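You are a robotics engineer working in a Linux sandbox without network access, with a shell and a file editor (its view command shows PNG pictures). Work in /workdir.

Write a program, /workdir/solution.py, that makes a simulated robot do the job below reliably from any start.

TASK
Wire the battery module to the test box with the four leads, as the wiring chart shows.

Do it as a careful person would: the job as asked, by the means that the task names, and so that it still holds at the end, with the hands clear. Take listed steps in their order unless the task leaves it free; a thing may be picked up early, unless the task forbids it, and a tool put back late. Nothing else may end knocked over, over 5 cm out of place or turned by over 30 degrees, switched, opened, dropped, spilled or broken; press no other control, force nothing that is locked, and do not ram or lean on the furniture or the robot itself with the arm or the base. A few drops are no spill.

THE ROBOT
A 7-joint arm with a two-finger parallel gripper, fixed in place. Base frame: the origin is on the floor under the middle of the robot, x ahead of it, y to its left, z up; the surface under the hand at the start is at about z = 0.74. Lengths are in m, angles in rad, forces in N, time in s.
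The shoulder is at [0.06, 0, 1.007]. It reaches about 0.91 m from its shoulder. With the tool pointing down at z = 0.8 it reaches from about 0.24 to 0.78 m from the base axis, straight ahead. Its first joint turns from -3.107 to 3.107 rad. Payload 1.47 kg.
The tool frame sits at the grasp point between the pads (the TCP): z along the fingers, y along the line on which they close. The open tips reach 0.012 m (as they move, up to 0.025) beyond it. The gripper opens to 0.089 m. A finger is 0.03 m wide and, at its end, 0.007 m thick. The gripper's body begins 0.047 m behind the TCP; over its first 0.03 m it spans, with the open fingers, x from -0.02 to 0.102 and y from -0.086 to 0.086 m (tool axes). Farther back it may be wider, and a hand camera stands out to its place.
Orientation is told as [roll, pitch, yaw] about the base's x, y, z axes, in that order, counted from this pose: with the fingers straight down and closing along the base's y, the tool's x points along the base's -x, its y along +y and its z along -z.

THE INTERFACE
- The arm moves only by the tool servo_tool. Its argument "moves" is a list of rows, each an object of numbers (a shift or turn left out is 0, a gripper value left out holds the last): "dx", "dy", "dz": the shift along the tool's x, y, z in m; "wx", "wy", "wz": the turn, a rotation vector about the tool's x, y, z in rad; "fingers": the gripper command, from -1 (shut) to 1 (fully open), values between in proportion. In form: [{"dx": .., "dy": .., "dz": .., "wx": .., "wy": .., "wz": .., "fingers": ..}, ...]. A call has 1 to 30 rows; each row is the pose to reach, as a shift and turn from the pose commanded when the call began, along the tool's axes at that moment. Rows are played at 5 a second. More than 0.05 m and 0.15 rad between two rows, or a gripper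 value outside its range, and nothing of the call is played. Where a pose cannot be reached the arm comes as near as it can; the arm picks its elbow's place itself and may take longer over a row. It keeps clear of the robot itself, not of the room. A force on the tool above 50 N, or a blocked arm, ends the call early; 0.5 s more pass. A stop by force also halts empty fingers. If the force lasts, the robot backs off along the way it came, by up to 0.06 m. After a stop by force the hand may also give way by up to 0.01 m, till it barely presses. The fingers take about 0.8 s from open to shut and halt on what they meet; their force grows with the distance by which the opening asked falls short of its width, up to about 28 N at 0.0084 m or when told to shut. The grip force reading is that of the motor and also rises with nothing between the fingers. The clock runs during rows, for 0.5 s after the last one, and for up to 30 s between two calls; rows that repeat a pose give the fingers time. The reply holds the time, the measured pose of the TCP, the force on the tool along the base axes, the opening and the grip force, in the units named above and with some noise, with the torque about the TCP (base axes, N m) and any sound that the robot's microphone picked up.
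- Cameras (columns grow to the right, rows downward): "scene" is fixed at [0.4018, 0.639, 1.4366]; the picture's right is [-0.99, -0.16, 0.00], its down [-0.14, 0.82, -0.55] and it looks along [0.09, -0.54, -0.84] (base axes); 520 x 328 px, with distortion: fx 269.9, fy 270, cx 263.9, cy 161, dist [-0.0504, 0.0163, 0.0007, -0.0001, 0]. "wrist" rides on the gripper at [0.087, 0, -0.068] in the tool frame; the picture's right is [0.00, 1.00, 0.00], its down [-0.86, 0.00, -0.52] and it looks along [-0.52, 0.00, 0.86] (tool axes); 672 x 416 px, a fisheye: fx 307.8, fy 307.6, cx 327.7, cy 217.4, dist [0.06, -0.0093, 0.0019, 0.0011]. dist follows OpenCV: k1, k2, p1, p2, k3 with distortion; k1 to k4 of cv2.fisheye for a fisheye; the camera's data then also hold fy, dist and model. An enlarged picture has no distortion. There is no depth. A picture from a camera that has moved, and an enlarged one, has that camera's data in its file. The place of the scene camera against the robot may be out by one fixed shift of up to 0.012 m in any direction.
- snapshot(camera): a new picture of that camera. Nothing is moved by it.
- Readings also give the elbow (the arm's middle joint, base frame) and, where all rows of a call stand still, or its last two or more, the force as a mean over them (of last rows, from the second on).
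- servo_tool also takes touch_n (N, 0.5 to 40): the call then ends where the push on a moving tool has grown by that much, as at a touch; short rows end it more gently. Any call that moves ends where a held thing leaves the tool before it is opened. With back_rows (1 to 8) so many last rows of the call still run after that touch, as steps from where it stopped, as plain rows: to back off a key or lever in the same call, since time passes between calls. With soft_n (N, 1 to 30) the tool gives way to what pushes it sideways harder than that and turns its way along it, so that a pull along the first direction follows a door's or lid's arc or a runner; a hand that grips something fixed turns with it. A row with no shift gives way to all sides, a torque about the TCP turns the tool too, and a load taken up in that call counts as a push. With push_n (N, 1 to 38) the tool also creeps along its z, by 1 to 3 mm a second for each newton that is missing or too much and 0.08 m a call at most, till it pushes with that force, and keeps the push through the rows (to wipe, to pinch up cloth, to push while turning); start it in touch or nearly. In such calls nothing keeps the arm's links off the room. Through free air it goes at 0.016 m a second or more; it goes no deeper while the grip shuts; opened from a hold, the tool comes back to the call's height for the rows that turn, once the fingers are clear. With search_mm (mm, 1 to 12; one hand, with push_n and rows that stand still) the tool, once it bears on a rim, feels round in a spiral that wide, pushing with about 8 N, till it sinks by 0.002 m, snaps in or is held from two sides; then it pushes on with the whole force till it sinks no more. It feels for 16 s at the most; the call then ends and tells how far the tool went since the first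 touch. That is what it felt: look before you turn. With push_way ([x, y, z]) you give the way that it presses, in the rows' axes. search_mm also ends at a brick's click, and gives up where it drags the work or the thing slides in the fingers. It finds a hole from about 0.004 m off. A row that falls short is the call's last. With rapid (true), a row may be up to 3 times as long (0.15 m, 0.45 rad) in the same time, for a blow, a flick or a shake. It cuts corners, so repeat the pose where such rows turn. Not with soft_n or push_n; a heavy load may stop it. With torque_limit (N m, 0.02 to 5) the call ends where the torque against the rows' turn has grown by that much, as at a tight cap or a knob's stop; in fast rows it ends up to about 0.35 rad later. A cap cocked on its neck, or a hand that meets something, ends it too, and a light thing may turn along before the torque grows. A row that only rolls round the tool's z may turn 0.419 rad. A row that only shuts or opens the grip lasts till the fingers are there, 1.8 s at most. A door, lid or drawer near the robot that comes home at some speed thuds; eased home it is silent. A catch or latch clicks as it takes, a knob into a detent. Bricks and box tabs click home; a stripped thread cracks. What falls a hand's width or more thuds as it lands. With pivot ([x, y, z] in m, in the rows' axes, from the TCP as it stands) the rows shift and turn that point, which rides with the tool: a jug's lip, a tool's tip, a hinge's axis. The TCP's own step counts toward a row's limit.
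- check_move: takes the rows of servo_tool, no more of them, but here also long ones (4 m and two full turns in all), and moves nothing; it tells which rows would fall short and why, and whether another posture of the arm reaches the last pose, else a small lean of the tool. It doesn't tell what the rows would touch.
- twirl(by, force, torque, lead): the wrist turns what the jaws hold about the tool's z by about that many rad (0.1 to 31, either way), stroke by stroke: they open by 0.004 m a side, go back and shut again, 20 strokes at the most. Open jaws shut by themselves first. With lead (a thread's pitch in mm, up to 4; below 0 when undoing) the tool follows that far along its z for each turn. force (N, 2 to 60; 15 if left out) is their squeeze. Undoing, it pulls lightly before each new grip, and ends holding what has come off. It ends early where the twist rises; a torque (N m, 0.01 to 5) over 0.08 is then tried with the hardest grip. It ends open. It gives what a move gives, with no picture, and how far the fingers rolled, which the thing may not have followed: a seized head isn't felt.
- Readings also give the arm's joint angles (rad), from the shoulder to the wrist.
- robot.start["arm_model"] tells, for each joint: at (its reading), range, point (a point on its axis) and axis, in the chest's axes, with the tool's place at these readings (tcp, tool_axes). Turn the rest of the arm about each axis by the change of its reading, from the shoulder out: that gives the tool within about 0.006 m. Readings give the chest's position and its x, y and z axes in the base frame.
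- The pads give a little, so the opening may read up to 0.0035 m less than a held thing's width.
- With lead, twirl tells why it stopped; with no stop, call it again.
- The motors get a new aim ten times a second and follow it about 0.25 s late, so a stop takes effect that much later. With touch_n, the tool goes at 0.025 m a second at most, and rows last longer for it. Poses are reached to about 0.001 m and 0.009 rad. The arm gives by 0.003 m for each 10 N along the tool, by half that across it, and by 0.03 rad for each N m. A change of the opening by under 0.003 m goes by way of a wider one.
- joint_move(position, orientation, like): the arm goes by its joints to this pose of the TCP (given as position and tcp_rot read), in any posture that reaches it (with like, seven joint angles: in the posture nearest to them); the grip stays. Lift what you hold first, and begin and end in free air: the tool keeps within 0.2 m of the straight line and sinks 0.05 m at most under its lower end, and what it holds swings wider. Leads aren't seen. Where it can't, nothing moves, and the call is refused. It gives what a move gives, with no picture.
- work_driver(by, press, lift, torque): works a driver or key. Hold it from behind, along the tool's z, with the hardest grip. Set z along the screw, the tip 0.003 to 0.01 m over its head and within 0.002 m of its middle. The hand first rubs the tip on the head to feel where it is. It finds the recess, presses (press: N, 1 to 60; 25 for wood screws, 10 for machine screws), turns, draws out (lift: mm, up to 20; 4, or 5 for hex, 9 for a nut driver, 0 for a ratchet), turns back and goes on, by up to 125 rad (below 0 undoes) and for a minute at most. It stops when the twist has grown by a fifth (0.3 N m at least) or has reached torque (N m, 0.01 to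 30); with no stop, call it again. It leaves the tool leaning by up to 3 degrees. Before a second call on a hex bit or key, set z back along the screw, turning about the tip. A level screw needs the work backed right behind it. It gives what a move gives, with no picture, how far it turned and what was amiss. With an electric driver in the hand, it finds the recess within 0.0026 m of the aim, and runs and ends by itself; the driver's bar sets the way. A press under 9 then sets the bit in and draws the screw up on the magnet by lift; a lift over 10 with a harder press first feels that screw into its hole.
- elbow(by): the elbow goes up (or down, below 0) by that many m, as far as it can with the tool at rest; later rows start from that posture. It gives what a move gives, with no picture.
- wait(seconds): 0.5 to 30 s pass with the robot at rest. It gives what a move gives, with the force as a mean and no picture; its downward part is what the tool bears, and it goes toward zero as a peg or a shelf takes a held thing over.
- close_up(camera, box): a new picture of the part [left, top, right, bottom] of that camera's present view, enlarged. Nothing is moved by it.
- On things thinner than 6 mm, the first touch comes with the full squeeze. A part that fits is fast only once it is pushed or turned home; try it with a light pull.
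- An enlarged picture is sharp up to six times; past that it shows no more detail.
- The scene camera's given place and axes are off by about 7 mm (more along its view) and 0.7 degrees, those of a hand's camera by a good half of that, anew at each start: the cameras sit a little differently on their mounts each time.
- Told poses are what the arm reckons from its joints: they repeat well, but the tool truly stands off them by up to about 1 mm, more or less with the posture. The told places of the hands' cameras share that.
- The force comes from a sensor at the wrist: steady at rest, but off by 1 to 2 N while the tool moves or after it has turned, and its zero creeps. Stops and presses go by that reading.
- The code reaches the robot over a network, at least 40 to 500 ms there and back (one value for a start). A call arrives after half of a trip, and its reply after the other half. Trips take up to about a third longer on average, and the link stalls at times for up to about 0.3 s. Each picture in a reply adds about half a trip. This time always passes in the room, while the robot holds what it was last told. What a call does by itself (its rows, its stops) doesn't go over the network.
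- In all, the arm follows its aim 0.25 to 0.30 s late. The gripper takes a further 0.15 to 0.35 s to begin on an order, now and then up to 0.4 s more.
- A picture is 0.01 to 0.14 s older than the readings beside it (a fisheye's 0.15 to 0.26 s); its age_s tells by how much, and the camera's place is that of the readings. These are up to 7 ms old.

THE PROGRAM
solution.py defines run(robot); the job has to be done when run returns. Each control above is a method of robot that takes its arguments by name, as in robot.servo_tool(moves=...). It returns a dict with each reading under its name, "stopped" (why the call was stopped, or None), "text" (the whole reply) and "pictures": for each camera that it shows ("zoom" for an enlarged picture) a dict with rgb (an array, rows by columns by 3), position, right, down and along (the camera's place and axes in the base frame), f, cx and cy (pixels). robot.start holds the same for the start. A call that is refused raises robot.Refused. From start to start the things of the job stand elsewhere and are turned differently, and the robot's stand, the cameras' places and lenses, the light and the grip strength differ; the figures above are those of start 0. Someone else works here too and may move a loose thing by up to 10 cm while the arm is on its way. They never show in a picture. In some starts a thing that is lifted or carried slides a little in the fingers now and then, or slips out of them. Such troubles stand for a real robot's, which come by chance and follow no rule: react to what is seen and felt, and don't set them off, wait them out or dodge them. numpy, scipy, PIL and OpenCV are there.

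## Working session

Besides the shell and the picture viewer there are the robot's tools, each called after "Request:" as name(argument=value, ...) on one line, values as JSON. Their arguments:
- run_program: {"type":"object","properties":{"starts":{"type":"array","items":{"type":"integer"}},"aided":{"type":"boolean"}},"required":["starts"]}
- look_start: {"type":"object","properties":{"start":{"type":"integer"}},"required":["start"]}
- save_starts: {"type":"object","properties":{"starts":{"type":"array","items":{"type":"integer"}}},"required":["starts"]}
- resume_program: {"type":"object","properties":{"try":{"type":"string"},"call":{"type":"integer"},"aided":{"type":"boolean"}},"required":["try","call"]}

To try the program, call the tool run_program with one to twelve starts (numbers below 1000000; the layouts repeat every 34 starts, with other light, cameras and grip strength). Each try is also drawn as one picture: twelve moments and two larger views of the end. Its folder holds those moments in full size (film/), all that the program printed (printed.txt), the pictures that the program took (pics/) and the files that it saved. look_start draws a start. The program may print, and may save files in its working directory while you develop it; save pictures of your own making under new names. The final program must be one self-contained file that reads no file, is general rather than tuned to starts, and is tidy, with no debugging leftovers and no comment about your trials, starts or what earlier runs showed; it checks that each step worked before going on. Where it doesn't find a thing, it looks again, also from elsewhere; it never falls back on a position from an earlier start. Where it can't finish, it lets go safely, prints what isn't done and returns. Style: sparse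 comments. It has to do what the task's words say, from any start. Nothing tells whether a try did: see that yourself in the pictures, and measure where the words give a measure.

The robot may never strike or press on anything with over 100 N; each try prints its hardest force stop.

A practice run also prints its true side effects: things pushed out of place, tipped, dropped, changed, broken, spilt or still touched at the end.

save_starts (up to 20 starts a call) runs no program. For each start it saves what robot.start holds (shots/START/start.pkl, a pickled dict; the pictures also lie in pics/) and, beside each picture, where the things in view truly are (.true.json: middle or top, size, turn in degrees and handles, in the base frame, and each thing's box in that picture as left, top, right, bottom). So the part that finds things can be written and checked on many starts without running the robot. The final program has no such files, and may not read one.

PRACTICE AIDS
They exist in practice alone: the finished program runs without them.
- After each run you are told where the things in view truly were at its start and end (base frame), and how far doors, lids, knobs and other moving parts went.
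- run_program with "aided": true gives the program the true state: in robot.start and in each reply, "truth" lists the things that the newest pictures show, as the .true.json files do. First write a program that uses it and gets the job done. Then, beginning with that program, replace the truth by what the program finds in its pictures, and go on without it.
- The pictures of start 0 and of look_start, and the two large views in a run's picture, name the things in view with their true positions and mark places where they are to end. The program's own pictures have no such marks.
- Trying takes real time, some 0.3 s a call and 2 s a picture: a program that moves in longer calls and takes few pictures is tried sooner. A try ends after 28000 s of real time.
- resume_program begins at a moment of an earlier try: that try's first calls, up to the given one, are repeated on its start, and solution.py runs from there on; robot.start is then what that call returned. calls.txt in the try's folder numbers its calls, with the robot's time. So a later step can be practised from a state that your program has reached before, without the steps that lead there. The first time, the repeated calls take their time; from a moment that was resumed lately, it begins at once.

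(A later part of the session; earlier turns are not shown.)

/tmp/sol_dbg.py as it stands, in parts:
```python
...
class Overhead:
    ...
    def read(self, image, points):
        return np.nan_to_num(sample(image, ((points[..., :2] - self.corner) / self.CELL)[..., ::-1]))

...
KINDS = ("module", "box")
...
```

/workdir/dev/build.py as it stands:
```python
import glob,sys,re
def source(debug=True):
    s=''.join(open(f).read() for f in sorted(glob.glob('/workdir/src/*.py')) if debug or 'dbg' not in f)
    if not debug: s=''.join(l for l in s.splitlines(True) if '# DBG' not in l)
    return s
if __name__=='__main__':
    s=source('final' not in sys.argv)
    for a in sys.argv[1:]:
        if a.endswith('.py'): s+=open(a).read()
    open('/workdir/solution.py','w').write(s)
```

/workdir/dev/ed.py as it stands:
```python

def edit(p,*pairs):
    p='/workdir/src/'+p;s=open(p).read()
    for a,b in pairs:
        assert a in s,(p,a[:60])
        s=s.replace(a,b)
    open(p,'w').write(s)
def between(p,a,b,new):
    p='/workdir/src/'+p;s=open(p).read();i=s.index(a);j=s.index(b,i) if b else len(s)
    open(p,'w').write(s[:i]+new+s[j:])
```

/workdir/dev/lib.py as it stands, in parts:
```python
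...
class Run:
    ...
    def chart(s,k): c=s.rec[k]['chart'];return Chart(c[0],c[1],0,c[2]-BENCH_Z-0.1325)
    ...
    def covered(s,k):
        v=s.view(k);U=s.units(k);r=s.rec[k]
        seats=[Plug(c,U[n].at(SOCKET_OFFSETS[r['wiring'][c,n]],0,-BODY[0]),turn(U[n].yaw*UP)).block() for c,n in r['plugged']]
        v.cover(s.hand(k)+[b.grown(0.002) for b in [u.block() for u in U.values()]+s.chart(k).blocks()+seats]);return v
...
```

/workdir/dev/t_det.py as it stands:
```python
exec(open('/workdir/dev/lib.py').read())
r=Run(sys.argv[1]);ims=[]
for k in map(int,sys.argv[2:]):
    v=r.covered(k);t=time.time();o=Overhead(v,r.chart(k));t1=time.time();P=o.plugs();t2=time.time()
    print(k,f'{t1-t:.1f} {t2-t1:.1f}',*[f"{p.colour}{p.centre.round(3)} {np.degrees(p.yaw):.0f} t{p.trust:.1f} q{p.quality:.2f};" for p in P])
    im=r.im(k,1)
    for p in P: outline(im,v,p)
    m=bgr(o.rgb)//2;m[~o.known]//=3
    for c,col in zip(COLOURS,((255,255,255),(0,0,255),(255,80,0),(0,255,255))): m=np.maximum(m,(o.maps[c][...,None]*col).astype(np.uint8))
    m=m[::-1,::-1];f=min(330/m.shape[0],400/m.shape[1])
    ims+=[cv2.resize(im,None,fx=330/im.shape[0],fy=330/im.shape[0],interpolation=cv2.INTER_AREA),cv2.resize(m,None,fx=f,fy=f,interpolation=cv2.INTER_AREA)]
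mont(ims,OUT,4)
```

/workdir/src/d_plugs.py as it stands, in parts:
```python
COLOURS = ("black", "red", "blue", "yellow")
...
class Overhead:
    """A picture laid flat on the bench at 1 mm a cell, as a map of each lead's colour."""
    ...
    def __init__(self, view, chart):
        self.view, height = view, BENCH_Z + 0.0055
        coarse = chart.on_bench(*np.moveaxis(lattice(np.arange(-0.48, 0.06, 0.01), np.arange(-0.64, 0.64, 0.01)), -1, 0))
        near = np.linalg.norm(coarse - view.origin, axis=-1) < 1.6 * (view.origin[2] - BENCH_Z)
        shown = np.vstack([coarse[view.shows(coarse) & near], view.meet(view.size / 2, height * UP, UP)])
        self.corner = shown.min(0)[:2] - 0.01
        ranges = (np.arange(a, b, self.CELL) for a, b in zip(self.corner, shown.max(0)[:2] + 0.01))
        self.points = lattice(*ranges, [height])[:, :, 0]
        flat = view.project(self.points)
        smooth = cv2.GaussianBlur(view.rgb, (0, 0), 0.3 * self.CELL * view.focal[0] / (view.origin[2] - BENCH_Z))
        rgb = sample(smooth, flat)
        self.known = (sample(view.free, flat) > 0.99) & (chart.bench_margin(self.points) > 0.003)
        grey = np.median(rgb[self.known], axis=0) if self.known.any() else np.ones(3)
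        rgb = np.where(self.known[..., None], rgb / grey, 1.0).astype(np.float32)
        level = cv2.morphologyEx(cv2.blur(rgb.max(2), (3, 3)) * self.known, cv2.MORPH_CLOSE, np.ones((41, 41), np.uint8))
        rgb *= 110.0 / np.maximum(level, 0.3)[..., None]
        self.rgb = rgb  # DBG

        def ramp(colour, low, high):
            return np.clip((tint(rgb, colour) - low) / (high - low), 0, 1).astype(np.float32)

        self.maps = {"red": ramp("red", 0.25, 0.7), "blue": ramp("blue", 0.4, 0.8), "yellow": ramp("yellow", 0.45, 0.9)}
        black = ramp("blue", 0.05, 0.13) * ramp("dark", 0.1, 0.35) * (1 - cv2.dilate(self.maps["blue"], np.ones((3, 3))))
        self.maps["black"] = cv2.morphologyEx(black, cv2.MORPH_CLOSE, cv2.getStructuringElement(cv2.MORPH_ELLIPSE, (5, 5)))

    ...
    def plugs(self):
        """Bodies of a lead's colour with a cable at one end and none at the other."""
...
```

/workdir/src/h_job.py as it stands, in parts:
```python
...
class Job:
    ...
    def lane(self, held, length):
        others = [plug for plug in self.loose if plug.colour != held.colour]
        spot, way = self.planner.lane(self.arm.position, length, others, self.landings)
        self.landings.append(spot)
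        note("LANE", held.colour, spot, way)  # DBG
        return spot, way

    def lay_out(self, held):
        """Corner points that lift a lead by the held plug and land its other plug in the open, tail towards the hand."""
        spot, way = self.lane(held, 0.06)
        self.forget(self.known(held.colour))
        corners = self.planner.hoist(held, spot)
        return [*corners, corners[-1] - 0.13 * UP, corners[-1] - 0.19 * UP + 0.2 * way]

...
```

View /workdir/runs/018_start19/film.png

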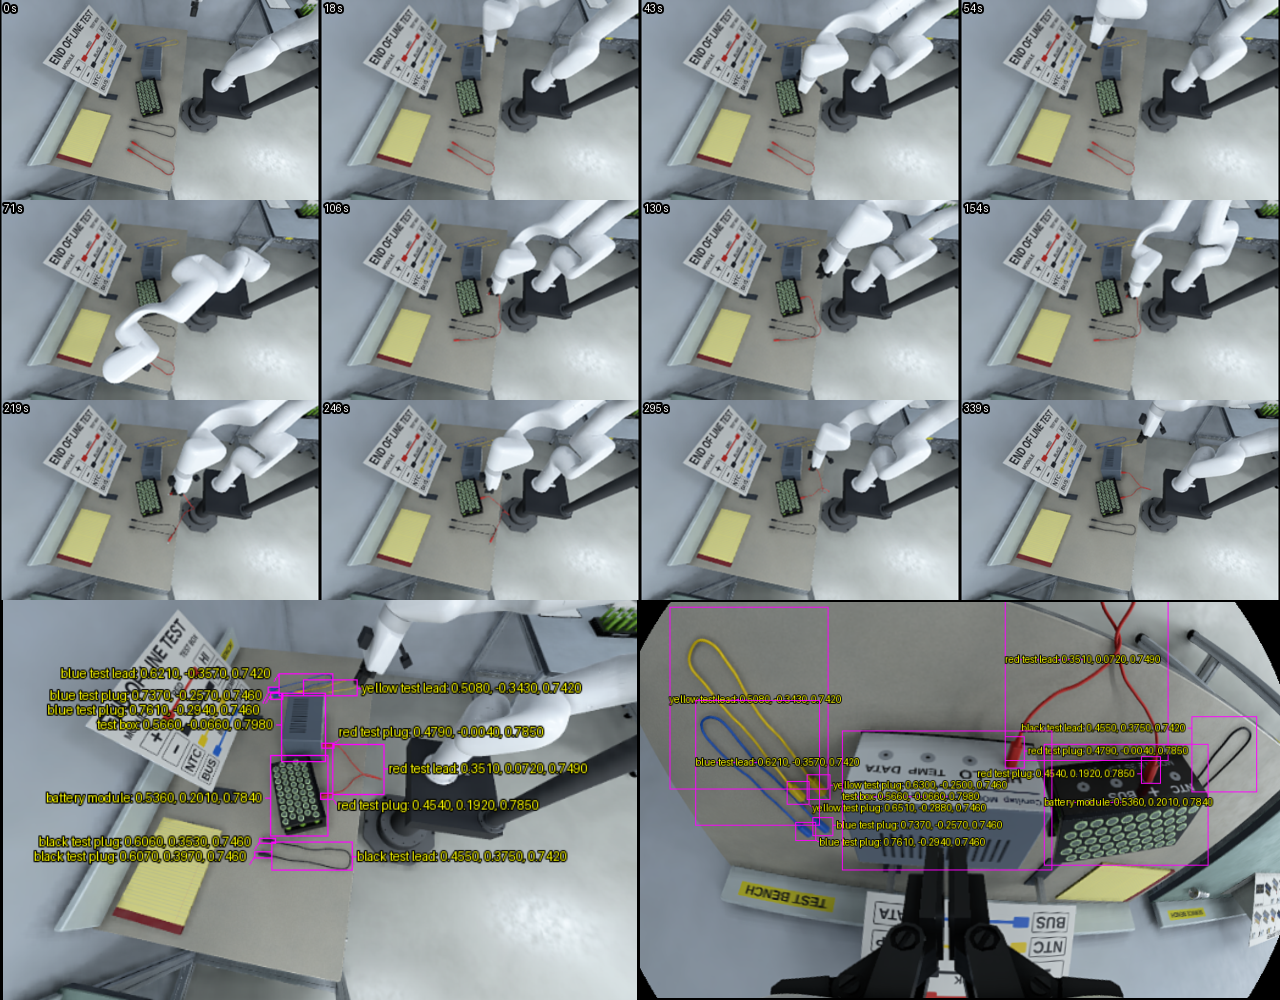

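```bash
cd /workdir; ls -l --time-style=full-iso runs/018_start7 | head -12; cat > /tmp/e.py <<'E'
exec(open('/workdir/dev/ed.py').read())
edit('h_job.py',("spot, way = self.lane(held, 0.06)","spot, way = self.lane(held, 0.14)"))
E
python3 /tmp/e.py; python3 dev/t_det.py 014_start50 38 40 46
```

```text
total 1452
-rw-r--r-- 1 agent agent    2478 1970-01-01 00:00:00.000000000 +0000 calls.txt
drwxr-xr-x 2 agent agent    4096 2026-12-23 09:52:38.587527239 +0000 film
-rw-r--r-- 1 agent agent 1342057 1970-01-01 00:00:00.000000000 +0000 film.png
-rw-r--r-- 1 agent agent   14164 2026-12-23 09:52:22.851527239 +0000 log.txt
drwxr-xr-x 2 agent agent    4096 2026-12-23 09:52:22.745530054 +0000 pics
-rw-r--r-- 1 agent agent      36 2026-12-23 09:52:22.851527239 +0000 printed.txt
-rw-r--r-- 1 agent agent   11614 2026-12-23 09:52:22.769261016 +0000 records.pkl
-rw-r--r-- 1 agent agent   95683 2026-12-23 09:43:38.983406115 +0000 solution.py
38 0.0 0.5 yellow[ 0.473 -0.303  0.749] -114 t3.7 q0.89;
40 0.0 0.6
46 0.0 0.2 yellow[ 0.471 -0.307  0.753] -113 t3.8 q0.95;
```

View /workdir/dev/img/o.png

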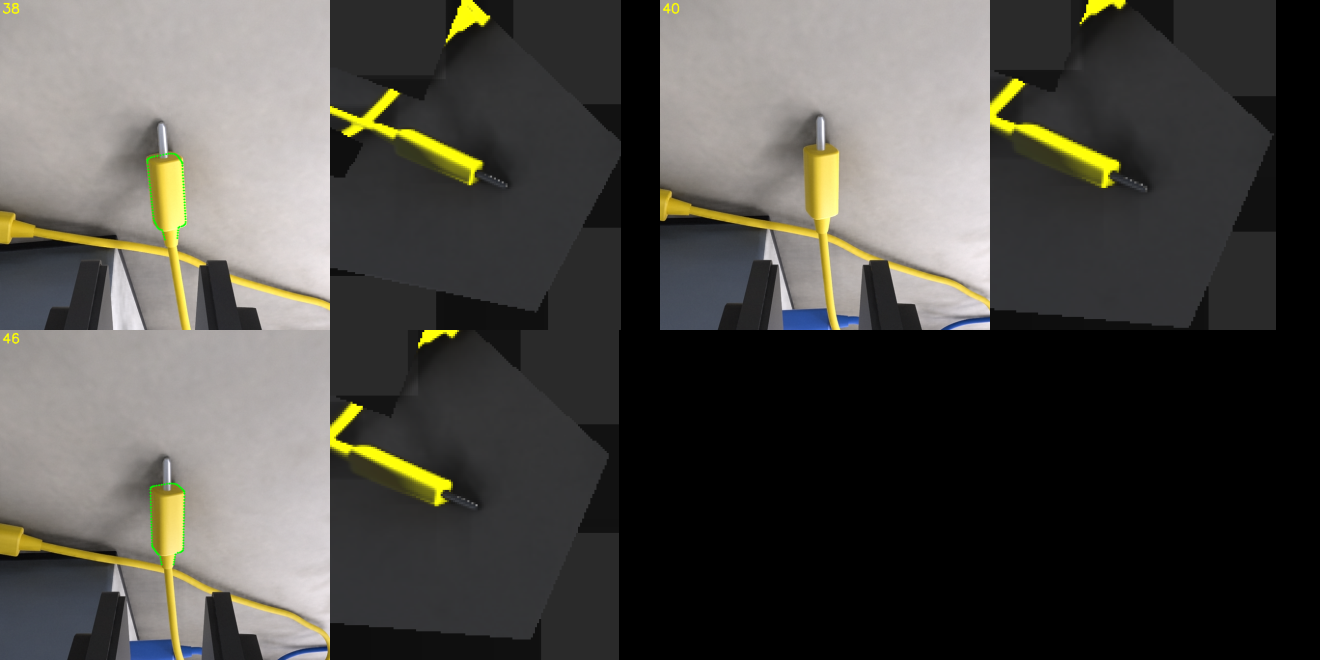

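```bash
cd /workdir; cat > /tmp/e.py <<'E'
exec(open('/workdir/dev/ed.py').read())
edit('d_plugs.py',('ramp("yellow", 0.45, 0.9)','ramp("yellow", 0.28, 0.65)'))
E
python3 /tmp/e.py
cat > dev/t_reg.py <<'E'
exec(open('/workdir/dev/lib.py').read())
import re
from multiprocessing import Pool
def scans(run):
    k=None
    for l in open(glob.glob(f'/workdir/runs/{run}')[0]+'/log.txt'):
        if l.startswith('PIC'): k=int(l.split()[1])
        if l.startswith('scan'): yield run,k,[(m[0],np.array(m[1].split(),float),float(m[3])) for m in re.findall(r'(\w+)\[([^\]]*)\] (-?\d+) t([\d.]+)',l)]
def one(a):
    run,k,old=a;r=Run(run);o=Overhead(r.covered(k),r.chart(k))
    if only: o.maps={c:o.maps[c] for c in only}
    done={c for c in COLOURS if all((c,n) in r.rec[k]['plugged'] for n in KINDS)}
    new=[(p.colour,p.centre[:2],p.trust) for p in o.plugs() if p.colour not in done];old=[x for x in old if not only or x[0] in only]
    f=lambda A,B:[f'{c}{p.round(3)}t{t:.1f}' for c,p,t in A if t>3.8 and not any(c==d and np.linalg.norm(p-q)<0.008 and u>3.8 for d,q,u in B)]
    lost,won=f(old,new),f(new,old)
    return f'{run} #{k} lost {lost} won {won}' if lost or won else ''
only=os.environ.get('C','').split()
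if __name__=='__main__':
    J=[x for run in sys.argv[1:] for x in scans(run)]
    with Pool(2) as p: print(len(J),*[x for x in p.map(one,J) if x],sep='\n')
E
python3 dev/t_det.py 014_start50 38 40 46; time C=yellow python3 dev/t_reg.py 014_start{36,41,42,48,50,54,55,58,62,63,67}
```

```text
38 0.0 1.6 yellow[ 0.473 -0.304  0.75 ] -113 t4.5 q0.90;
40 0.0 1.0 yellow[ 0.473 -0.303  0.75 ] -113 t4.4 q0.87;
46 0.0 1.0 yellow[ 0.473 -0.303  0.749] -113 t4.4 q0.92;
670
014_start36 #9 lost [] won ['yellow[ 0.682 -0.407]t4.1']
014_start36 #10 lost [] won ['yellow[ 0.687 -0.378]t4.1']
014_start36 #34 lost [] won ['yellow[ 0.689 -0.418]t4.1']
014_start48 #9 lost [] won ['yellow[ 0.598 -0.263]t3.9']
014_start48 #21 lost [] won ['yellow[ 0.599 -0.262]t4.2']
014_start50 #33 lost [] won ['yellow[ 0.525 -0.294]t3.8']
014_start50 #36 lost [] won ['yellow[ 0.604 -0.35 ]t3.9']
014_start50 #38 lost [] won ['yellow[ 0.473 -0.304]t4.5']
014_start50 #40 lost [] won ['yellow[ 0.473 -0.303]t4.4']
014_start50 #46 lost [] won ['yellow[ 0.473 -0.303]t4.4']
014_start50 #50 lost [] won ['yellow[ 0.471 -0.305]t3.9']
014_start50 #52 lost [] won ['yellow[ 0.471 -0.307]t4.5']
014_start50 #56 lost [] won ['yellow[ 0.471 -0.305]t3.9']
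014_start50 #58 lost [] won ['yellow[ 0.471 -0.308]t4.5']
014_start50 #64 lost [] won ['yellow[ 0.471 -0.308]t4.5']
014_start50 #70 lost [] won ['yellow[ 0.471 -0.307]t4.5']
014_start50 #74 lost [] won ['yellow[ 0.471 -0.306]t4.0']
014_start50 #76 lost [] won ['yellow[ 0.471 -0.307]t4.6']
014_start50 #80 lost [] won ['yellow[ 0.471 -0.306]t3.8']
014_start50 #82 lost [] won ['yellow[ 0.473 -0.303]t4.4']
014_start50 #88 lost [] won ['yellow[ 0.471 -0.307]t4.5']
014_start50 #94 lost [] won ['yellow[ 0.471 -0.307]t4.5']
014_start50 #98 lost [] won ['yellow[ 0.471 -0.306]t3.9']
014_start55 #10 lost [] won ['yellow[0.748 0.003]t4.1', 'yellow[ 0.749 -0.019]t4.1']
014_start55 #48 lost [] won ['yellow[ 0.789 -0.219]t3.9']
014_start55 #54 lost [] won ['yellow[ 0.789 -0.22 ]t3.9']
014_start55 #65 lost [] won ['yellow[ 0.755 -0.003]t3.9']
014_start55 #70 lost [] won ['yellow[ 0.64  -0.006]t3.9']
014_start55 #71 lost [] won ['yellow[ 0.768 -0.105]t4.2']
014_start55 #75 lost [] won ['yellow[ 0.653 -0.014]t3.8']
014_start55 #79 lost [] won ['yellow[ 0.763 -0.117]t3.8']
014_start55 #88 lost [] won ['yellow[0.653 0.019]t3.8']
014_start55 #90 lost [] won ['yellow[0.709 0.008]t3.9']
014_start55 #128 lost [] won ['yellow[0.593 0.068]t3.9', 'yellow[0.548 0.088]t3.9']
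014_start55 #130 lost [] won ['yellow[0.586 0.233]t4.0', 'yellow[ 0.688 -0.006]t3.8', 'yellow[0.708 0.007]t3.8']
014_start55 #135 lost ['yellow[0.663 0.016]t3.9'] won []
014_start55 #139 lost [] won ['yellow[0.658 0.039]t4.1', 'yellow[0.661 0.068]t3.9']
014_start58 #10 lost [] won ['yellow[ 0.66  -0.398]t3.8']
014_start58 #37 lost [] won ['yellow[0.53  0.305]t3.8', 'yellow[0.5   0.344]t3.8']
014_start58 #42 lost [] won ['yellow[0.529 0.301]t3.9']
014_start58 #43 lost [] won ['yellow[0.529 0.3  ]t3.9', 'yellow[0.523 0.278]t4.0']
014_start58 #46 lost [] won ['yellow[0.526 0.298]t4.1']
014_start58 #47 lost [] won ['yellow[0.522 0.279]t3.9']
014_start58 #52 lost [] won ['yellow[0.525 0.297]t4.0']
014_start58 #53 lost [] won ['yellow[0.524 0.298]t4.0', 'yellow[0.519 0.279]t4.0']
014_start58 #60 lost [] won ['yellow[0.541 0.086]t4.0']
014_start58 #65 lost [] won ['yellow[0.568 0.099]t3.9']
014_start58 #74 lost [] won ['yellow[ 0.516 -0.124]t3.9']
014_start58 #77 lost [] won ['yellow[ 0.518 -0.124]t3.9']
real	3m35.455s
user	6m25.260s
sys	0m13.858s
```

```bash
cd /workdir; python3 dev/t_det.py 014_start55 10 71 130 139; cp dev/img/o.png dev/img/a.png; python3 dev/t_det.py 014_start58 43 60 74 46; python3 -c "
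import cv2,numpy as np
a,b=cv2.imread('/workdir/dev/img/a.png'),cv2.imread('/workdir/dev/img/o.png');w=max(a.shape[1],b.shape[1])
f=lambda x:np.pad(x,((0,0),(0,w-x.shape[1]),(0,0)))
m=np.vstack([f(a),f(b)]);cv2.imwrite('/workdir/dev/img/o.png',cv2.resize(m,None,fx=0.75,fy=0.75,interpolation=cv2.INTER_AREA))"
```

```text
10 0.6 4.2 red[0.627 0.39  0.747] 7 t3.9 q0.91; red[0.624 0.434 0.746] 6 t3.8 q0.85; blue[ 0.777 -0.354  0.746] -13 t4.6 q0.98; blue[ 0.786 -0.312  0.746] -16 t4.6 q0.97; yellow[ 0.808 -0.18   0.746] -29 t4.8 q0.99; yellow[ 0.787 -0.219  0.746] -29 t4.7 q0.98; yellow[0.748 0.003 0.75 ] 89 t4.1 q0.82; yellow[ 0.749 -0.019  0.75 ] -89 t4.1 q0.81; black[0.794 0.371 0.753] 127 t3.7 q0.92; black[0.773 0.334 0.753] 131 t3.6 q0.92;
71 0.6 1.0 blue[ 0.762 -0.311  0.746] -9 t4.3 q0.98; yellow[ 0.754 -0.023  0.746] 14 t4.2 q0.78; yellow[ 0.768 -0.105  0.768] 1 t4.2 q0.96;
130 0.1 2.8 yellow[0.586 0.233 0.751] 95 t4.0 q0.77; yellow[0.657 0.019 0.749] 159 t3.6 q0.70; yellow[ 0.688 -0.006  0.748] -36 t3.8 q0.81; yellow[0.708 0.007 0.746] -12 t3.8 q0.86; black[0.627 0.045 0.746] -1 t4.7 q0.95; black[0.543 0.062 0.747] -131 t3.9 q0.73;
139 0.1 1.7 yellow[ 0.69  -0.008  0.747] -35 t4.5 q0.96; yellow[0.658 0.039 0.748] -81 t4.1 q0.86; yellow[0.661 0.068 0.748] 101 t3.9 q0.91; yellow[0.598 0.227 0.749] 93 t3.5 q0.80; black[0.638 0.044 0.748] -49 t3.5 q0.91;
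43 0.2 3.0 red[0.885 0.53  0.746] 174 t3.6 q0.79; red[0.914 0.529 0.746] -6 t3.5 q0.77; yellow[0.529 0.3   0.746] -53 t3.9 q0.75; yellow[0.523 0.278 0.746] -70 t4.0 q0.79; yellow[0.502 0.332 0.746] 118 t3.5 q0.68;
60 0.1 3.2 yellow[0.569 0.175 0.748] 3 t4.6 q0.99; yellow[0.541 0.086 0.758] -68 t4.0 q0.68;
74 0.1 1.7 yellow[ 0.516 -0.124  0.748] -46 t3.9 q0.80;
46 0.2 0.7 red[0.915 0.528 0.747] -6 t3.8 q0.78; red[0.886 0.53  0.747] 175 t3.6 q0.79; yellow[0.526 0.298 0.746] -56 t4.1 q0.85; yellow[0.52  0.277 0.747] -64 t4.0 q0.81;
```

View /workdir/dev/img/o.png

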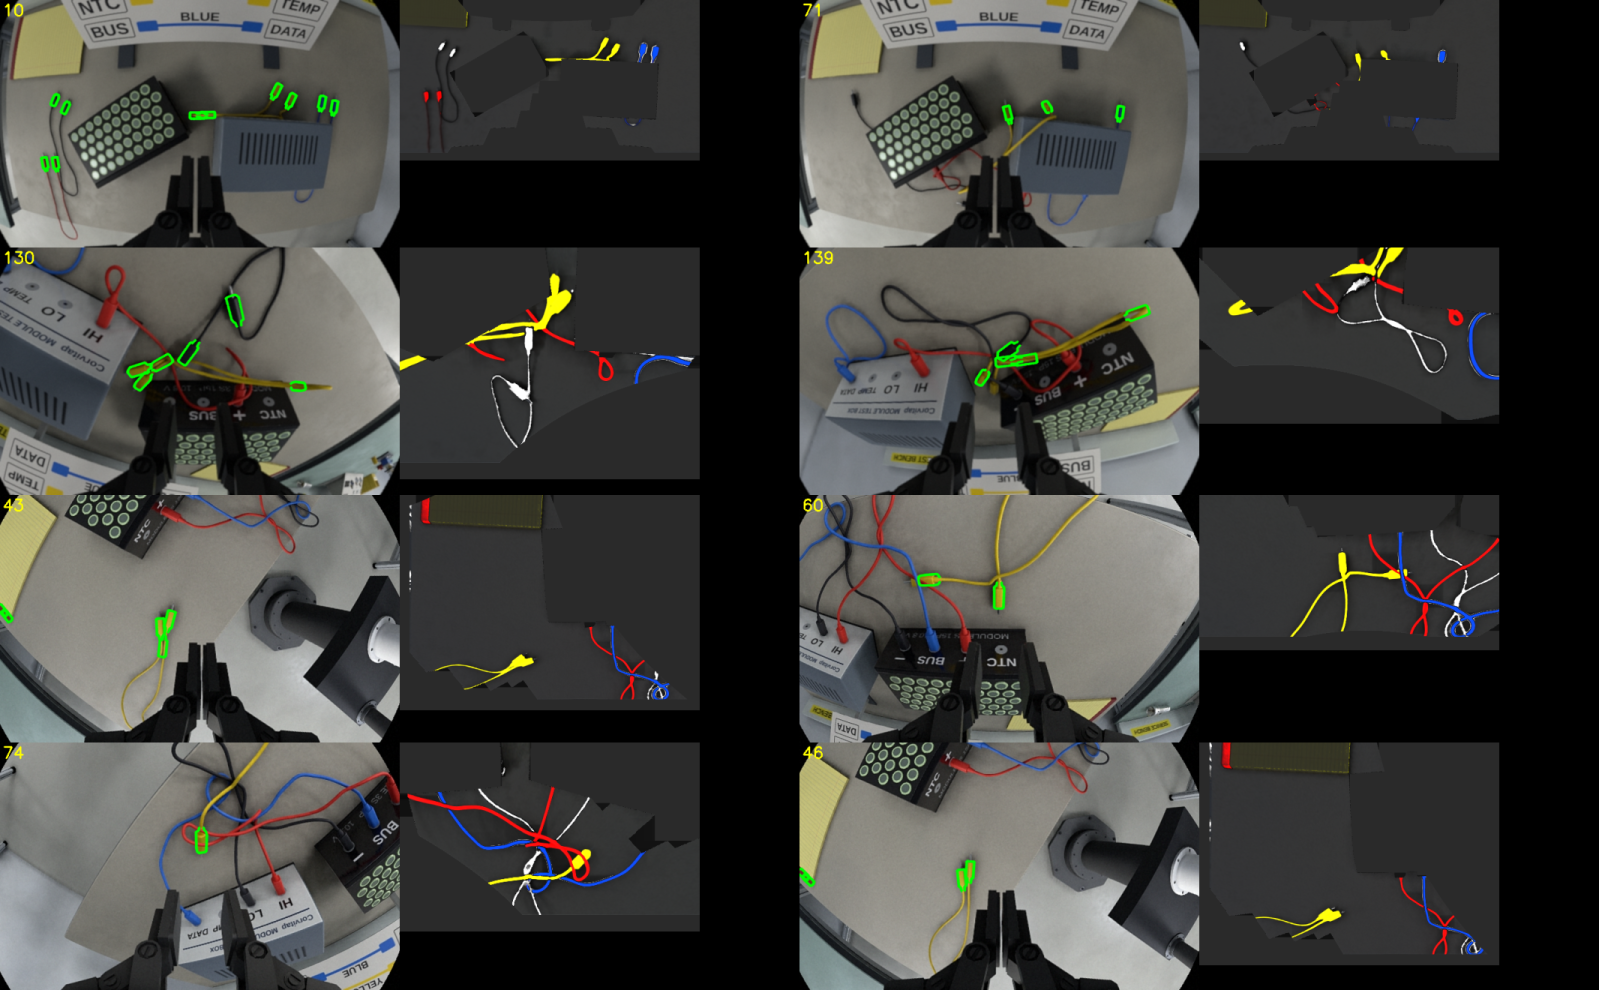

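```bash
cd /workdir; sed -i 's/ramp("yellow", 0.28, 0.65)/ramp("yellow", 0.35, 0.76)/' src/d_plugs.py; python3 dev/t_det.py 014_start50 38 40 46; python3 dev/build.py; cp -r src dev/src_019
```

```text
38 0.0 0.3 yellow[ 0.471 -0.307  0.753] -113 t4.5 q0.97;
40 0.0 0.5 yellow[ 0.473 -0.303  0.75 ] -113 t4.3 q0.87;
46 0.0 0.4 yellow[ 0.473 -0.303  0.749] -113 t4.4 q0.92;
```

Request:
run_program(starts=[69,70,76,82,84,88,89,94,96,97,98,100])

```text
start 69: the program ran to its end; ended at 737 s after 254 calls; force stops 0; side effects: none; picture: runs/019_start69/film.png
truly, at the start (base frame, m): red test lead middle [0.331, 0.326, 0.742]; red test plug middle [0.472, 0.387, 0.746], turned -75.0 degrees; red test plug middle [0.483, 0.344, 0.746], turned -75.0 degrees; black test lead middle [0.584, 0.184, 0.742]; yellow test lead middle [0.498, -0.502, 0.742]; yellow test plug middle [0.621, -0.409, 0.746], turned -69.0 degrees; yellow test plug middle [0.641, -0.449, 0.746], turned -59.0 degrees; blue test lead middle [0.437, -0.523, 0.745]; blue test plug middle [0.579, -0.508, 0.747], turned -101.0 degrees; blue test plug middle [0.596, -0.554, 0.746], turned -100.0 degrees
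truly, at the end (base frame, m): red test lead middle [0.389, -0.04, 0.764]; red test plug middle [0.472, 0.071, 0.785], turned -87.0 degrees; red test plug middle [0.535, -0.132, 0.785], turned -105.0 degrees; black test lead middle [0.381, -0.086, 0.768]; black test plug middle [0.475, -0.025, 0.785], turned -88.0 degrees; black test plug middle [0.523, -0.179, 0.785], turned 75.0 degrees; yellow test lead middle [0.376, -0.063, 0.767]; yellow test plug middle [0.51, -0.225, 0.785], turned -105.0 degrees; yellow test plug middle [0.47, 0.119, 0.785], turned -88.0 degrees; blue test lead middle [0.378, -0.121, 0.766]; blue test plug middle [0.498, -0.272, 0.785], turned -105.0 degrees; blue test plug middle [0.474, 0.023, 0.785], turned 90.0 degrees; battery module middle [0.551, 0.05, 0.784], turned -88.0 degrees; test box middle [0.592, -0.222, 0.798], turned -105.0 degrees
All four leads are plugged in as the chart shows.

start 70: the program ran to its end; ended at 2841 s after 661 calls; force stops 0; side effects: none; picture: runs/019_start70/film.png
truly, at the start (base frame, m): red test lead middle [0.561, 0.374, 0.742]; red test plug middle [0.713, 0.392, 0.746], turned -92.0 degrees; red test plug middle [0.712, 0.348, 0.746], turned -92.0 degrees; black test lead middle [0.561, 0.223, 0.743]; black test plug middle [0.674, 0.19, 0.746], turned -65.0 degrees; black test plug middle [0.693, 0.151, 0.746], turned -65.0 degrees; yellow test lead middle [0.538, -0.394, 0.742]; yellow test plug middle [0.69, -0.373, 0.746], turned -90.0 degrees; yellow test plug middle [0.69, -0.417, 0.746], turned -91.0 degrees; blue test lead middle [0.634, -0.414, 0.748]; blue test plug middle [0.763, -0.331, 0.746], turned -66.0 degrees; blue test plug middle [0.781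, -0.372, 0.746], turned -66.0 degrees; battery module middle [0.556, 0.068, 0.784], turned -92.0 degrees; test box middle [0.598, -0.203, 0.798], turned -125.0 degrees
truly, at the end (base frame, m): red test lead middle [0.325, 0.157, 0.732]; red test plug middle [0.431, 0.301, 0.747], turned -52.0 degrees; red test plug middle [0.479, 0.095, 0.785], turned -92.0 degrees; black test lead middle [0.432, 0.017, 0.78]; black test plug middle [0.476, -0.001, 0.785], turned -92.0 degrees; black test plug middle [0.547, -0.139, 0.785], turned 55.0 degrees; yellow test lead middle [0.497, -0.016, 0.814]; yellow test plug middle [0.481, 0.143, 0.785], turned 90.0 degrees; yellow test plug middle [0.52, -0.178, 0.785], turned -125.0 degrees; blue test lead middle [0.378, -0.077, 0.757]; blue test plug middle [0.493, -0.218, 0.785], turned -125.0 degrees; blue test plug middle [0.478, 0.047, 0.785], turned 88.0 degrees; battery module middle [0.556, 0.068, 0.784], turned -92.0 degrees
Not done: red lead at the box. Last trouble: None.

start 76: the program ran to its end; ended at 917 s after 262 calls; force stops 0; side effects: none; picture: runs/019_start76/film.png
truly, at the start (base frame, m): red test lead middle [0.432, 0.25, 0.742]; red test plug middle [0.566, 0.301, 0.746], turned -61.0 degrees; red test plug middle [0.587, 0.263, 0.746], turned -61.0 degrees; black test lead middle [0.336, 0.192, 0.742]; black test plug middle [0.489, 0.202, 0.746], turned -94.0 degrees; yellow test lead middle [0.463, -0.432, 0.742]; yellow test plug middle [0.616, -0.438, 0.746], turned -101.0 degrees; yellow test plug middle [0.608, -0.481, 0.746], turned -101.0 degrees; blue test lead middle [0.454, -0.696, 0.742]; blue test plug middle [0.568, -0.593, 0.746], turned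 -56.0 degrees; blue test plug middle [0.592, -0.629, 0.746], turned -56.0 degrees; test box middle [0.569, -0.28, 0.798], turned -113.0 degrees
truly, at the end (base frame, m): red test lead middle [0.363, -0.113, 0.757]; red test plug middle [0.525, -0.183, 0.785], turned -113.0 degrees; red test plug middle [0.429, 0.005, 0.785], turned -70.0 degrees; black test lead middle [0.418, -0.097, 0.76]; black test plug middle [0.462, -0.085, 0.785], turned -70.0 degrees; black test plug middle [0.507, -0.227, 0.785], turned 67.0 degrees; yellow test lead middle [0.361, -0.119, 0.767]; yellow test plug middle [0.413, 0.05, 0.785], turned -70.0 degrees; yellow test plug middle [0.488, -0.271, 0.785], turned -113.0 degrees; blue test lead middle [0.385, -0.164, 0.768]; blue test plug middle [0.469, -0.315, 0.785], turned -113.0 degrees; blue test plug middle [0.445, -0.04, 0.785], turned -71.0 degrees; test box middle [0.569, -0.28, 0.798], turned -113.0 degrees; battery module middle [0.511, 0.009, 0.784], turned -70.0 degrees
All four leads are plugged in as the chart shows.

start 82: the program ran to its end; ended at 861 s after 268 calls; force stops 0; side effects: none; picture: runs/019_start82/film.png
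truly, at the start (base frame, m): red test lead middle [0.609, 0.561, 0.742]; red test plug middle [0.745, 0.492, 0.746], turned -125.0 degrees; red test plug middle [0.72, 0.456, 0.746], turned -125.0 degrees; black test lead middle [0.482, 0.409, 0.742]; black test plug middle [0.634, 0.428, 0.746], turned -91.0 degrees; black test plug middle [0.633, 0.384, 0.746], turned -91.0 degrees; yellow test lead middle [0.464, -0.333, 0.742]; yellow test plug middle [0.6, -0.264, 0.746], turned -71.0 degrees; yellow test plug middle [0.615, -0.305, 0.746], turned -71.0 degrees; blue test lead middle [0.656, -0.371, 0.742]; blue test plug middle [0.807, -0.348, 0.746], turned -89.0 degrees; blue test plug middle [0.808, -0.392, 0.746], turned -89.0 degrees; battery module middle [0.629, 0.208, 0.784], turned -82.0 degrees
truly, at the end (base frame, m): red test lead middle [0.479, 0.077, 0.759]; red test plug middle [0.626, 0.01, 0.785], turned 124.0 degrees; red test plug middle [0.549, 0.221, 0.785], turned -82.0 degrees; black test lead middle [0.469, 0.04, 0.764]; black test plug middle [0.561, 0.126, 0.785], turned -82.0 degrees; black test plug middle [0.62, -0.038, 0.785], turned -98.0 degrees; yellow test lead middle [0.506, 0.096, 0.778]; yellow test plug middle [0.614, -0.085, 0.785], turned -98.0 degrees; yellow test plug middle [0.543, 0.269, 0.785], turned -82.0 degrees; blue test lead middle [0.501, 0.008, 0.766]; blue test plug middle [0.608, -0.133, 0.785], turned -98.0 degrees; blue test plug middle [0.555, 0.174, 0.785], turned -82.0 degrees; test box middle [0.695, -0.072, 0.798], turned -97.0 degrees; battery module middle [0.629, 0.208, 0.784], turned -82.0 degrees
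All four leads are plugged in as the chart shows.

start 84: the program ran to its end; ended at 2377 s after 861 calls; force stops 0; side effects: none; picture: runs/019_start84/film.png
truly, at the start (base frame, m): red test lead middle [0.56, 0.388, 0.742]; red test plug middle [0.712, 0.4, 0.746], turned -93.0 degrees; red test plug middle [0.71, 0.356, 0.746], turned -93.0 degrees; black test lead middle [0.457, 0.343, 0.742]; black test plug middle [0.607, 0.317, 0.746], turned -107.0 degrees; black test plug middle [0.594, 0.275, 0.746], turned -109.0 degrees; yellow test lead middle [0.531, -0.451, 0.744]; yellow test plug middle [0.654, -0.361, 0.746], turned -61.0 degrees; yellow test plug middle [0.676, -0.398, 0.746], turned -67.0 degrees; blue test lead middle [0.516, -0.417, 0.743]; blue test plug middle [0.665, -0.449, 0.747], turned -112.0 degrees; blue test plug middle [0.651, -0.491, 0.746], turned -107.0 degrees; battery module middle [0.53, 0.082, 0.784], turned -75.0 degrees
truly, at the end (base frame, m): red test lead middle [0.392, -0.07, 0.74]; red test plug middle [0.413, 0.043, 0.785], turned -20.0 degrees; red test plug middle [0.566, -0.105, 0.785], turned -110.0 degrees; black test lead middle [0.549, 0.166, 0.753]; black test plug middle [0.504, 0.01, 0.785], turned -19.0 degrees; black test plug middle [0.483, 0.348, 0.748], turned 28.0 degrees; yellow test lead middle [0.386, -0.103, 0.751]; yellow test plug middle [0.368, 0.06, 0.785], turned -20.0 degrees; yellow test plug middle [0.532, -0.194, 0.785], turned -111.0 degrees; blue test lead middle [0.392, -0.16, 0.754]; blue test plug middle [0.515, -0.239, 0.785], turned -111.0 degrees; blue test plug middle [0.458, 0.027, 0.785], turned -21.0 degrees; battery module middle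 [0.462, 0.108, 0.784], turned -20.0 degrees; test box middle [0.613, -0.2, 0.798], turned -111.0 degrees
Not done: black lead at the box. Last trouble: the black plug was missed.

start 88: the program ran to its end; ended at 1308 s after 401 calls; force stops 0; side effects: none; picture: runs/019_start88/film.png
truly, at the start (base frame, m): red test lead middle [0.443, 0.273, 0.742]; red test plug middle [0.585, 0.331, 0.746], turned -76.0 degrees; red test plug middle [0.596, 0.289, 0.746], turned -76.0 degrees; black test lead middle [0.613, 0.163, 0.795]; black test plug middle [0.716, 0.248, 0.746], turned -66.0 degrees; black test plug middle [0.734, 0.208, 0.746], turned -66.0 degrees; yellow test lead middle [0.603, -0.434, 0.742]; blue test lead middle [0.523, -0.583, 0.742]; blue test plug middle [0.668, -0.533, 0.746], turned -79.0 degrees; blue test plug middle [0.676, -0.576, 0.746], turned -79.0 degrees; battery module middle [0.592, 0.041, 0.784], turned -82.0 degrees
truly, at the end (base frame, m): red test lead middle [0.413, -0.064, 0.756]; red test plug middle [0.564, -0.14, 0.785], turned -104.0 degrees; red test plug middle [0.511, 0.053, 0.785], turned -81.0 degrees; black test lead middle [0.417, -0.116, 0.752]; black test plug middle [0.525, -0.042, 0.785], turned -81.0 degrees; black test plug middle [0.552, -0.187, 0.785], turned 77.0 degrees; yellow test lead middle [0.42, -0.07, 0.759]; yellow test plug middle [0.541, -0.233, 0.785], turned 78.0 degrees; yellow test plug middle [0.504, 0.1, 0.785], turned -81.0 degrees; blue test lead middle [0.395, -0.138, 0.756]; blue test plug middle [0.53, -0.28, 0.785], turned -103.0 degrees; blue test plug middle [0.518, 0.005, 0.785], turned 99.0 degrees; battery module middle [0.592,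 0.041, 0.784], turned -82.0 degrees; test box middle [0.623, -0.228, 0.798], turned -104.0 degrees
All four leads are plugged in as the chart shows.

start 89: the program ran to its end; ended at 946 s after 292 calls; force stops 0; side effects: none; picture: runs/019_start89/film.png
truly, at the start (base frame, m): red test lead middle [0.473, 0.406, 0.741]; red test plug middle [0.623, 0.436, 0.746], turned -87.0 degrees; red test plug middle [0.626, 0.392, 0.746], turned -87.0 degrees; black test lead middle [0.64, 0.369, 0.742]; black test plug middle [0.773, 0.34, 0.746], turned -120.0 degrees; yellow test lead middle [0.752, -0.088, 0.766]; blue test lead middle [0.637, -0.3, 0.742]; blue test plug middle [0.79, -0.31, 0.746], turned -102.0 degrees; blue test plug middle [0.781, -0.353, 0.746], turned -102.0 degrees; battery module middle [0.711, 0.145, 0.784], turned -60.0 degrees; test box middle [0.678, -0.143, 0.798], turned -92.0 degrees
truly, at the end (base frame, m): red test lead middle [0.519, 0.036, 0.765]; red test plug middle [0.603, -0.068, 0.785], turned -93.0 degrees; red test plug middle [0.632, 0.127, 0.785], turned -60.0 degrees; black test lead middle [0.573, -0.123, 0.759]; black test plug middle [0.601, -0.116, 0.785], turned -93.0 degrees; black test plug middle [0.679, 0.044, 0.785], turned -60.0 degrees; yellow test lead middle [0.522, -0.004, 0.778]; yellow test plug middle [0.599, -0.164, 0.785], turned 76.0 degrees; yellow test plug middle [0.608, 0.169, 0.785], turned 117.0 degrees; blue test lead middle [0.525, -0.066, 0.773]; blue test plug middle [0.655, 0.086, 0.785], turned -60.0 degrees; blue test plug middle [0.597, -0.212, 0.785], turned -92.0 degrees; battery module middle [0.711, 0.145, 0.784], turned -60.0 degrees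; test box middle [0.678, -0.143, 0.798], turned -92.0 degrees
All four leads are plugged in as the chart shows.

start 94: the program ran to its end; ended at 733 s after 250 calls; force stops 0; side effects: none; picture: runs/019_start94/film.png
truly, at the start (base frame, m): red test lead middle [0.517, 0.571, 0.742]; red test plug middle [0.665, 0.532, 0.746], turned -113.0 degrees; red test plug middle [0.647, 0.491, 0.746], turned -113.0 degrees; black test lead middle [0.526, 0.38, 0.742]; black test plug middle [0.677, 0.407, 0.746], turned -88.0 degrees; black test plug middle [0.679, 0.363, 0.746], turned -88.0 degrees; yellow test lead middle [0.651, -0.346, 0.746]; yellow test plug middle [0.777, -0.262, 0.746], turned -65.0 degrees; yellow test plug middle [0.796, -0.302, 0.746], turned -65.0 degrees; blue test lead middle [0.58, -0.291, 0.742]; blue test plug middle [0.721, -0.352, 0.746], turned -121.0 degrees; blue test plug middle [0.698, -0.389, 0.746], turned -121.0 degrees; test box middle [0.728, -0.098, 0.798], turned -110.0 degrees
truly, at the end (base frame, m): red test lead middle [0.543, 0.073, 0.759]; red test plug middle [0.679, -0.004, 0.785], turned -110.0 degrees; red test plug middle [0.644, 0.2, 0.785], turned -70.0 degrees; black test lead middle [0.609, -0.018, 0.754]; black test plug middle [0.677, 0.11, 0.785], turned -70.0 degrees; black test plug middle [0.662, -0.049, 0.785], turned -110.0 degrees; yellow test lead middle [0.526, 0.065, 0.776]; yellow test plug middle [0.628, 0.245, 0.785], turned 110.0 degrees; yellow test plug middle [0.646, -0.094, 0.785], turned 70.0 degrees; blue test lead middle [0.551, 0.02, 0.774]; blue test plug middle [0.661, 0.155, 0.785], turned -70.0 degrees; blue test plug middle [0.63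, -0.139, 0.785], turned -110.0 degrees; test box middle [0.728, -0.098, 0.798], turned -110.0 degrees; battery module middle [0.726, 0.204, 0.784], turned -70.0 degrees
All four leads are plugged in as the chart shows.

start 96: the program ran to its end; ended at 647 s after 261 calls; force stops 0; side effects: none; picture: runs/019_start96/film.png
truly, at the start (base frame, m): red test lead middle [0.462, 0.425, 0.743]; red test plug middle [0.62, 0.424, 0.746], turned -96.0 degrees; red test plug middle [0.605, 0.39, 0.746], turned -99.0 degrees; black test lead middle [0.525, 0.332, 0.742]; black test plug middle [0.661, 0.267, 0.746], turned -119.0 degrees; black test plug middle [0.64, 0.229, 0.746], turned -126.0 degrees; yellow test lead middle [0.484, -0.389, 0.742]; yellow test plug middle [0.628, -0.359, 0.746], turned -75.0 degrees; yellow test plug middle [0.639, -0.402, 0.746], turned -75.0 degrees; blue test lead middle [0.392, -0.501, 0.742]; blue test plug middle [0.529, -0.431, 0.746], turned -71.0 degrees; blue test plug middle [0.543, -0.473, 0.746], turned -71.0 degrees; battery module middle [0.625, 0.044, 0.784], turned -89.0 degrees; test box middle [0.606, -0.202, 0.798], turned -99.0 degrees
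truly, at the end (base frame, m): red test lead middle [0.421, -0.027, 0.76]; red test plug middle [0.547, 0.066, 0.785], turned -88.0 degrees; red test plug middle [0.54, -0.119, 0.785], turned -99.0 degrees; black test lead middle [0.41, -0.096, 0.758]; black test plug middle [0.549, -0.03, 0.785], turned -88.0 degrees; black test plug middle [0.532, -0.166, 0.785], turned -99.0 degrees; yellow test lead middle [0.448, -0.042, 0.771]; yellow test plug middle [0.545, 0.114, 0.785], turned -88.0 degrees; yellow test plug middle [0.525, -0.213, 0.785], turned -99.0 degrees; blue test lead middle [0.42, -0.113, 0.762]; blue test plug middle [0.518, -0.261, 0.785], turned -99.0 degrees; blue test plug middle [0.548, 0.018, 0.785], turned -88.0 degrees; test box middle [0.606, -0.202, 0.798], turned -99.0 degrees; battery module middle [0.625, 0.044, 0.784], turned -89.0 degrees
All four leads are plugged in as the chart shows.

start 97: the program ran to its end; ended at 878 s after 322 calls; force stops 0; side effects: none; picture: runs/019_start97/film.png
truly, at the start (base frame, m): red test lead middle [0.448, 0.363, 0.742]; red test plug middle [0.598, 0.333, 0.746], turned -110.0 degrees; red test plug middle [0.583, 0.291, 0.746], turned -110.0 degrees; black test lead middle [0.558, 0.261, 0.742]; black test plug middle [0.711, 0.275, 0.746], turned -93.0 degrees; black test plug middle [0.709, 0.231, 0.746], turned -93.0 degrees; yellow test lead middle [0.506, -0.386, 0.742]; yellow test plug middle [0.661, -0.403, 0.746], turned -123.0 degrees; yellow test plug middle [0.637, -0.44, 0.746], turned -123.0 degrees; blue test lead middle [0.38, -0.503, 0.742]; blue test plug middle [0.534, -0.51, 0.746], turned -101.0 degrees; blue test plug middle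 [0.526, -0.553, 0.746], turned -101.0 degrees; battery module middle [0.522, 0.031, 0.784], turned -55.0 degrees
truly, at the end (base frame, m): red test lead middle [0.411, -0.078, 0.763]; red test plug middle [0.445, 0.005, 0.785], turned -54.0 degrees; red test plug middle [0.554, -0.147, 0.785], turned -106.0 degrees; black test lead middle [0.46, -0.077, 0.778]; black test plug middle [0.5, -0.073, 0.785], turned -55.0 degrees; black test plug middle [0.541, -0.193, 0.785], turned -106.0 degrees; yellow test lead middle [0.374, -0.136, 0.766]; yellow test plug middle [0.417, 0.044, 0.785], turned -54.0 degrees; yellow test plug middle [0.528, -0.239, 0.785], turned -106.0 degrees; blue test lead middle [0.384, -0.169, 0.762]; blue test plug middle [0.472, -0.034, 0.785], turned -55.0 degrees; blue test plug middle [0.515, -0.285, 0.785], turned -106.0 degrees; test box middle [0.61, -0.237, 0.798], turned -106.0 degrees; battery module middle [0.522, 0.031, 0.784], turned -55.0 degrees
All four leads are plugged in as the chart shows.

start 98: the program ran to its end; ended at 1195 s after 379 calls; force stops 0; side effects: none; picture: runs/019_start98/film.png
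truly, at the start (base frame, m): red test lead middle [0.53, 0.352, 0.744]; red test plug middle [0.686, 0.341, 0.746], turned -96.0 degrees; red test plug middle [0.668, 0.307, 0.746], turned -116.0 degrees; black test lead middle [0.541, 0.308, 0.743]; black test plug middle [0.676, 0.245, 0.746], turned -126.0 degrees; black test plug middle [0.661, 0.207, 0.746], turned -119.0 degrees; yellow test lead middle [0.533, -0.442, 0.745]; yellow test plug middle [0.67, -0.374, 0.746], turned -75.0 degrees; yellow test plug middle [0.683, -0.411, 0.747], turned -72.0 degrees; blue test lead middle [0.589, -0.456, 0.742]; blue test plug middle [0.727, -0.521, 0.746], turned -122.0 degrees; blue test plug middle [0.704, -0.558, 0.746], turned -120.0 degrees; battery module middle [0.613, 0.047, 0.784], turned -76.0 degrees; test box middle [0.599, -0.214, 0.798], turned -80.0 degrees
truly, at the end (base frame, m): red test lead middle [0.426, 0.018, 0.759]; red test plug middle [0.51, -0.157, 0.785], turned 100.0 degrees; red test plug middle [0.526, 0.074, 0.785], turned -83.0 degrees; black test lead middle [0.4, -0.106, 0.76]; black test plug middle [0.537, -0.021, 0.785], turned 96.0 degrees; black test plug middle [0.518, -0.204, 0.785], turned 100.0 degrees; yellow test lead middle [0.451, -0.07, 0.773]; yellow test plug middle [0.522, 0.122, 0.785], turned -83.0 degrees; yellow test plug middle [0.527, -0.251, 0.785], turned -81.0 degrees; blue test lead middle [0.453, -0.14, 0.766]; blue test plug middle [0.535, -0.298, 0.785], turned -80.0 degrees; blue test plug middle [0.532, 0.026, 0.785], turned -83.0 degrees; battery module middle [0.607, 0.059, 0.784], turned -84.0 degrees; test box middle [0.599, -0.214, 0.798], turned -80.0 degrees
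All four leads are plugged in as the chart shows.

start 100: the program ran to its end; ended at 1039 s after 298 calls; force stops 0; side effects: none; picture: runs/019_start100/film.png
truly, at the start (base frame, m): red test lead middle [0.569, 0.515, 0.742]; red test plug middle [0.722, 0.521, 0.746], turned -96.0 degrees; red test plug middle [0.717, 0.477, 0.746], turned -96.0 degrees; black test lead middle [0.49, 0.361, 0.742]; black test plug middle [0.641, 0.39, 0.746], turned -87.0 degrees; black test plug middle [0.643, 0.347, 0.746], turned -87.0 degrees; yellow test lead middle [0.613, -0.263, 0.743]; yellow test plug middle [0.765, -0.24, 0.746], turned -89.0 degrees; yellow test plug middle [0.763, -0.28, 0.746], turned -91.0 degrees; blue test lead middle [0.659, -0.318, 0.743]; blue test plug middle [0.802, -0.373, 0.746], turned -119.0 degrees; blue test plug middle [0.781, -0.411, 0.746], turned -118.0 degrees
truly, at the end (base frame, m): red test lead middle [0.475, 0.072, 0.757]; red test plug middle [0.581, -0.021, 0.785], turned 105.0 degrees; red test plug middle [0.574, 0.205, 0.785], turned -87.0 degrees; black test lead middle [0.462, 0.013, 0.755]; black test plug middle [0.576, 0.109, 0.785], turned -88.0 degrees; black test plug middle [0.593, -0.067, 0.785], turned -45.0 degrees; yellow test lead middle [0.481, 0.058, 0.764]; yellow test plug middle [0.606, -0.113, 0.785], turned 74.0 degrees; yellow test plug middle [0.572, 0.253, 0.785], turned 91.0 degrees; blue test lead middle [0.501, -0.02, 0.761]; blue test plug middle [0.619, -0.16, 0.785], turned -75.0 degrees; blue test plug middle [0.575, 0.157, 0.785], turned -88.0 degrees; test box middle [0.675, -0.07, 0.798], turned -75.0 degrees; battery module middle [0.652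, 0.183, 0.784], turned -89.0 degrees
All four leads are plugged in as the chart shows.
```

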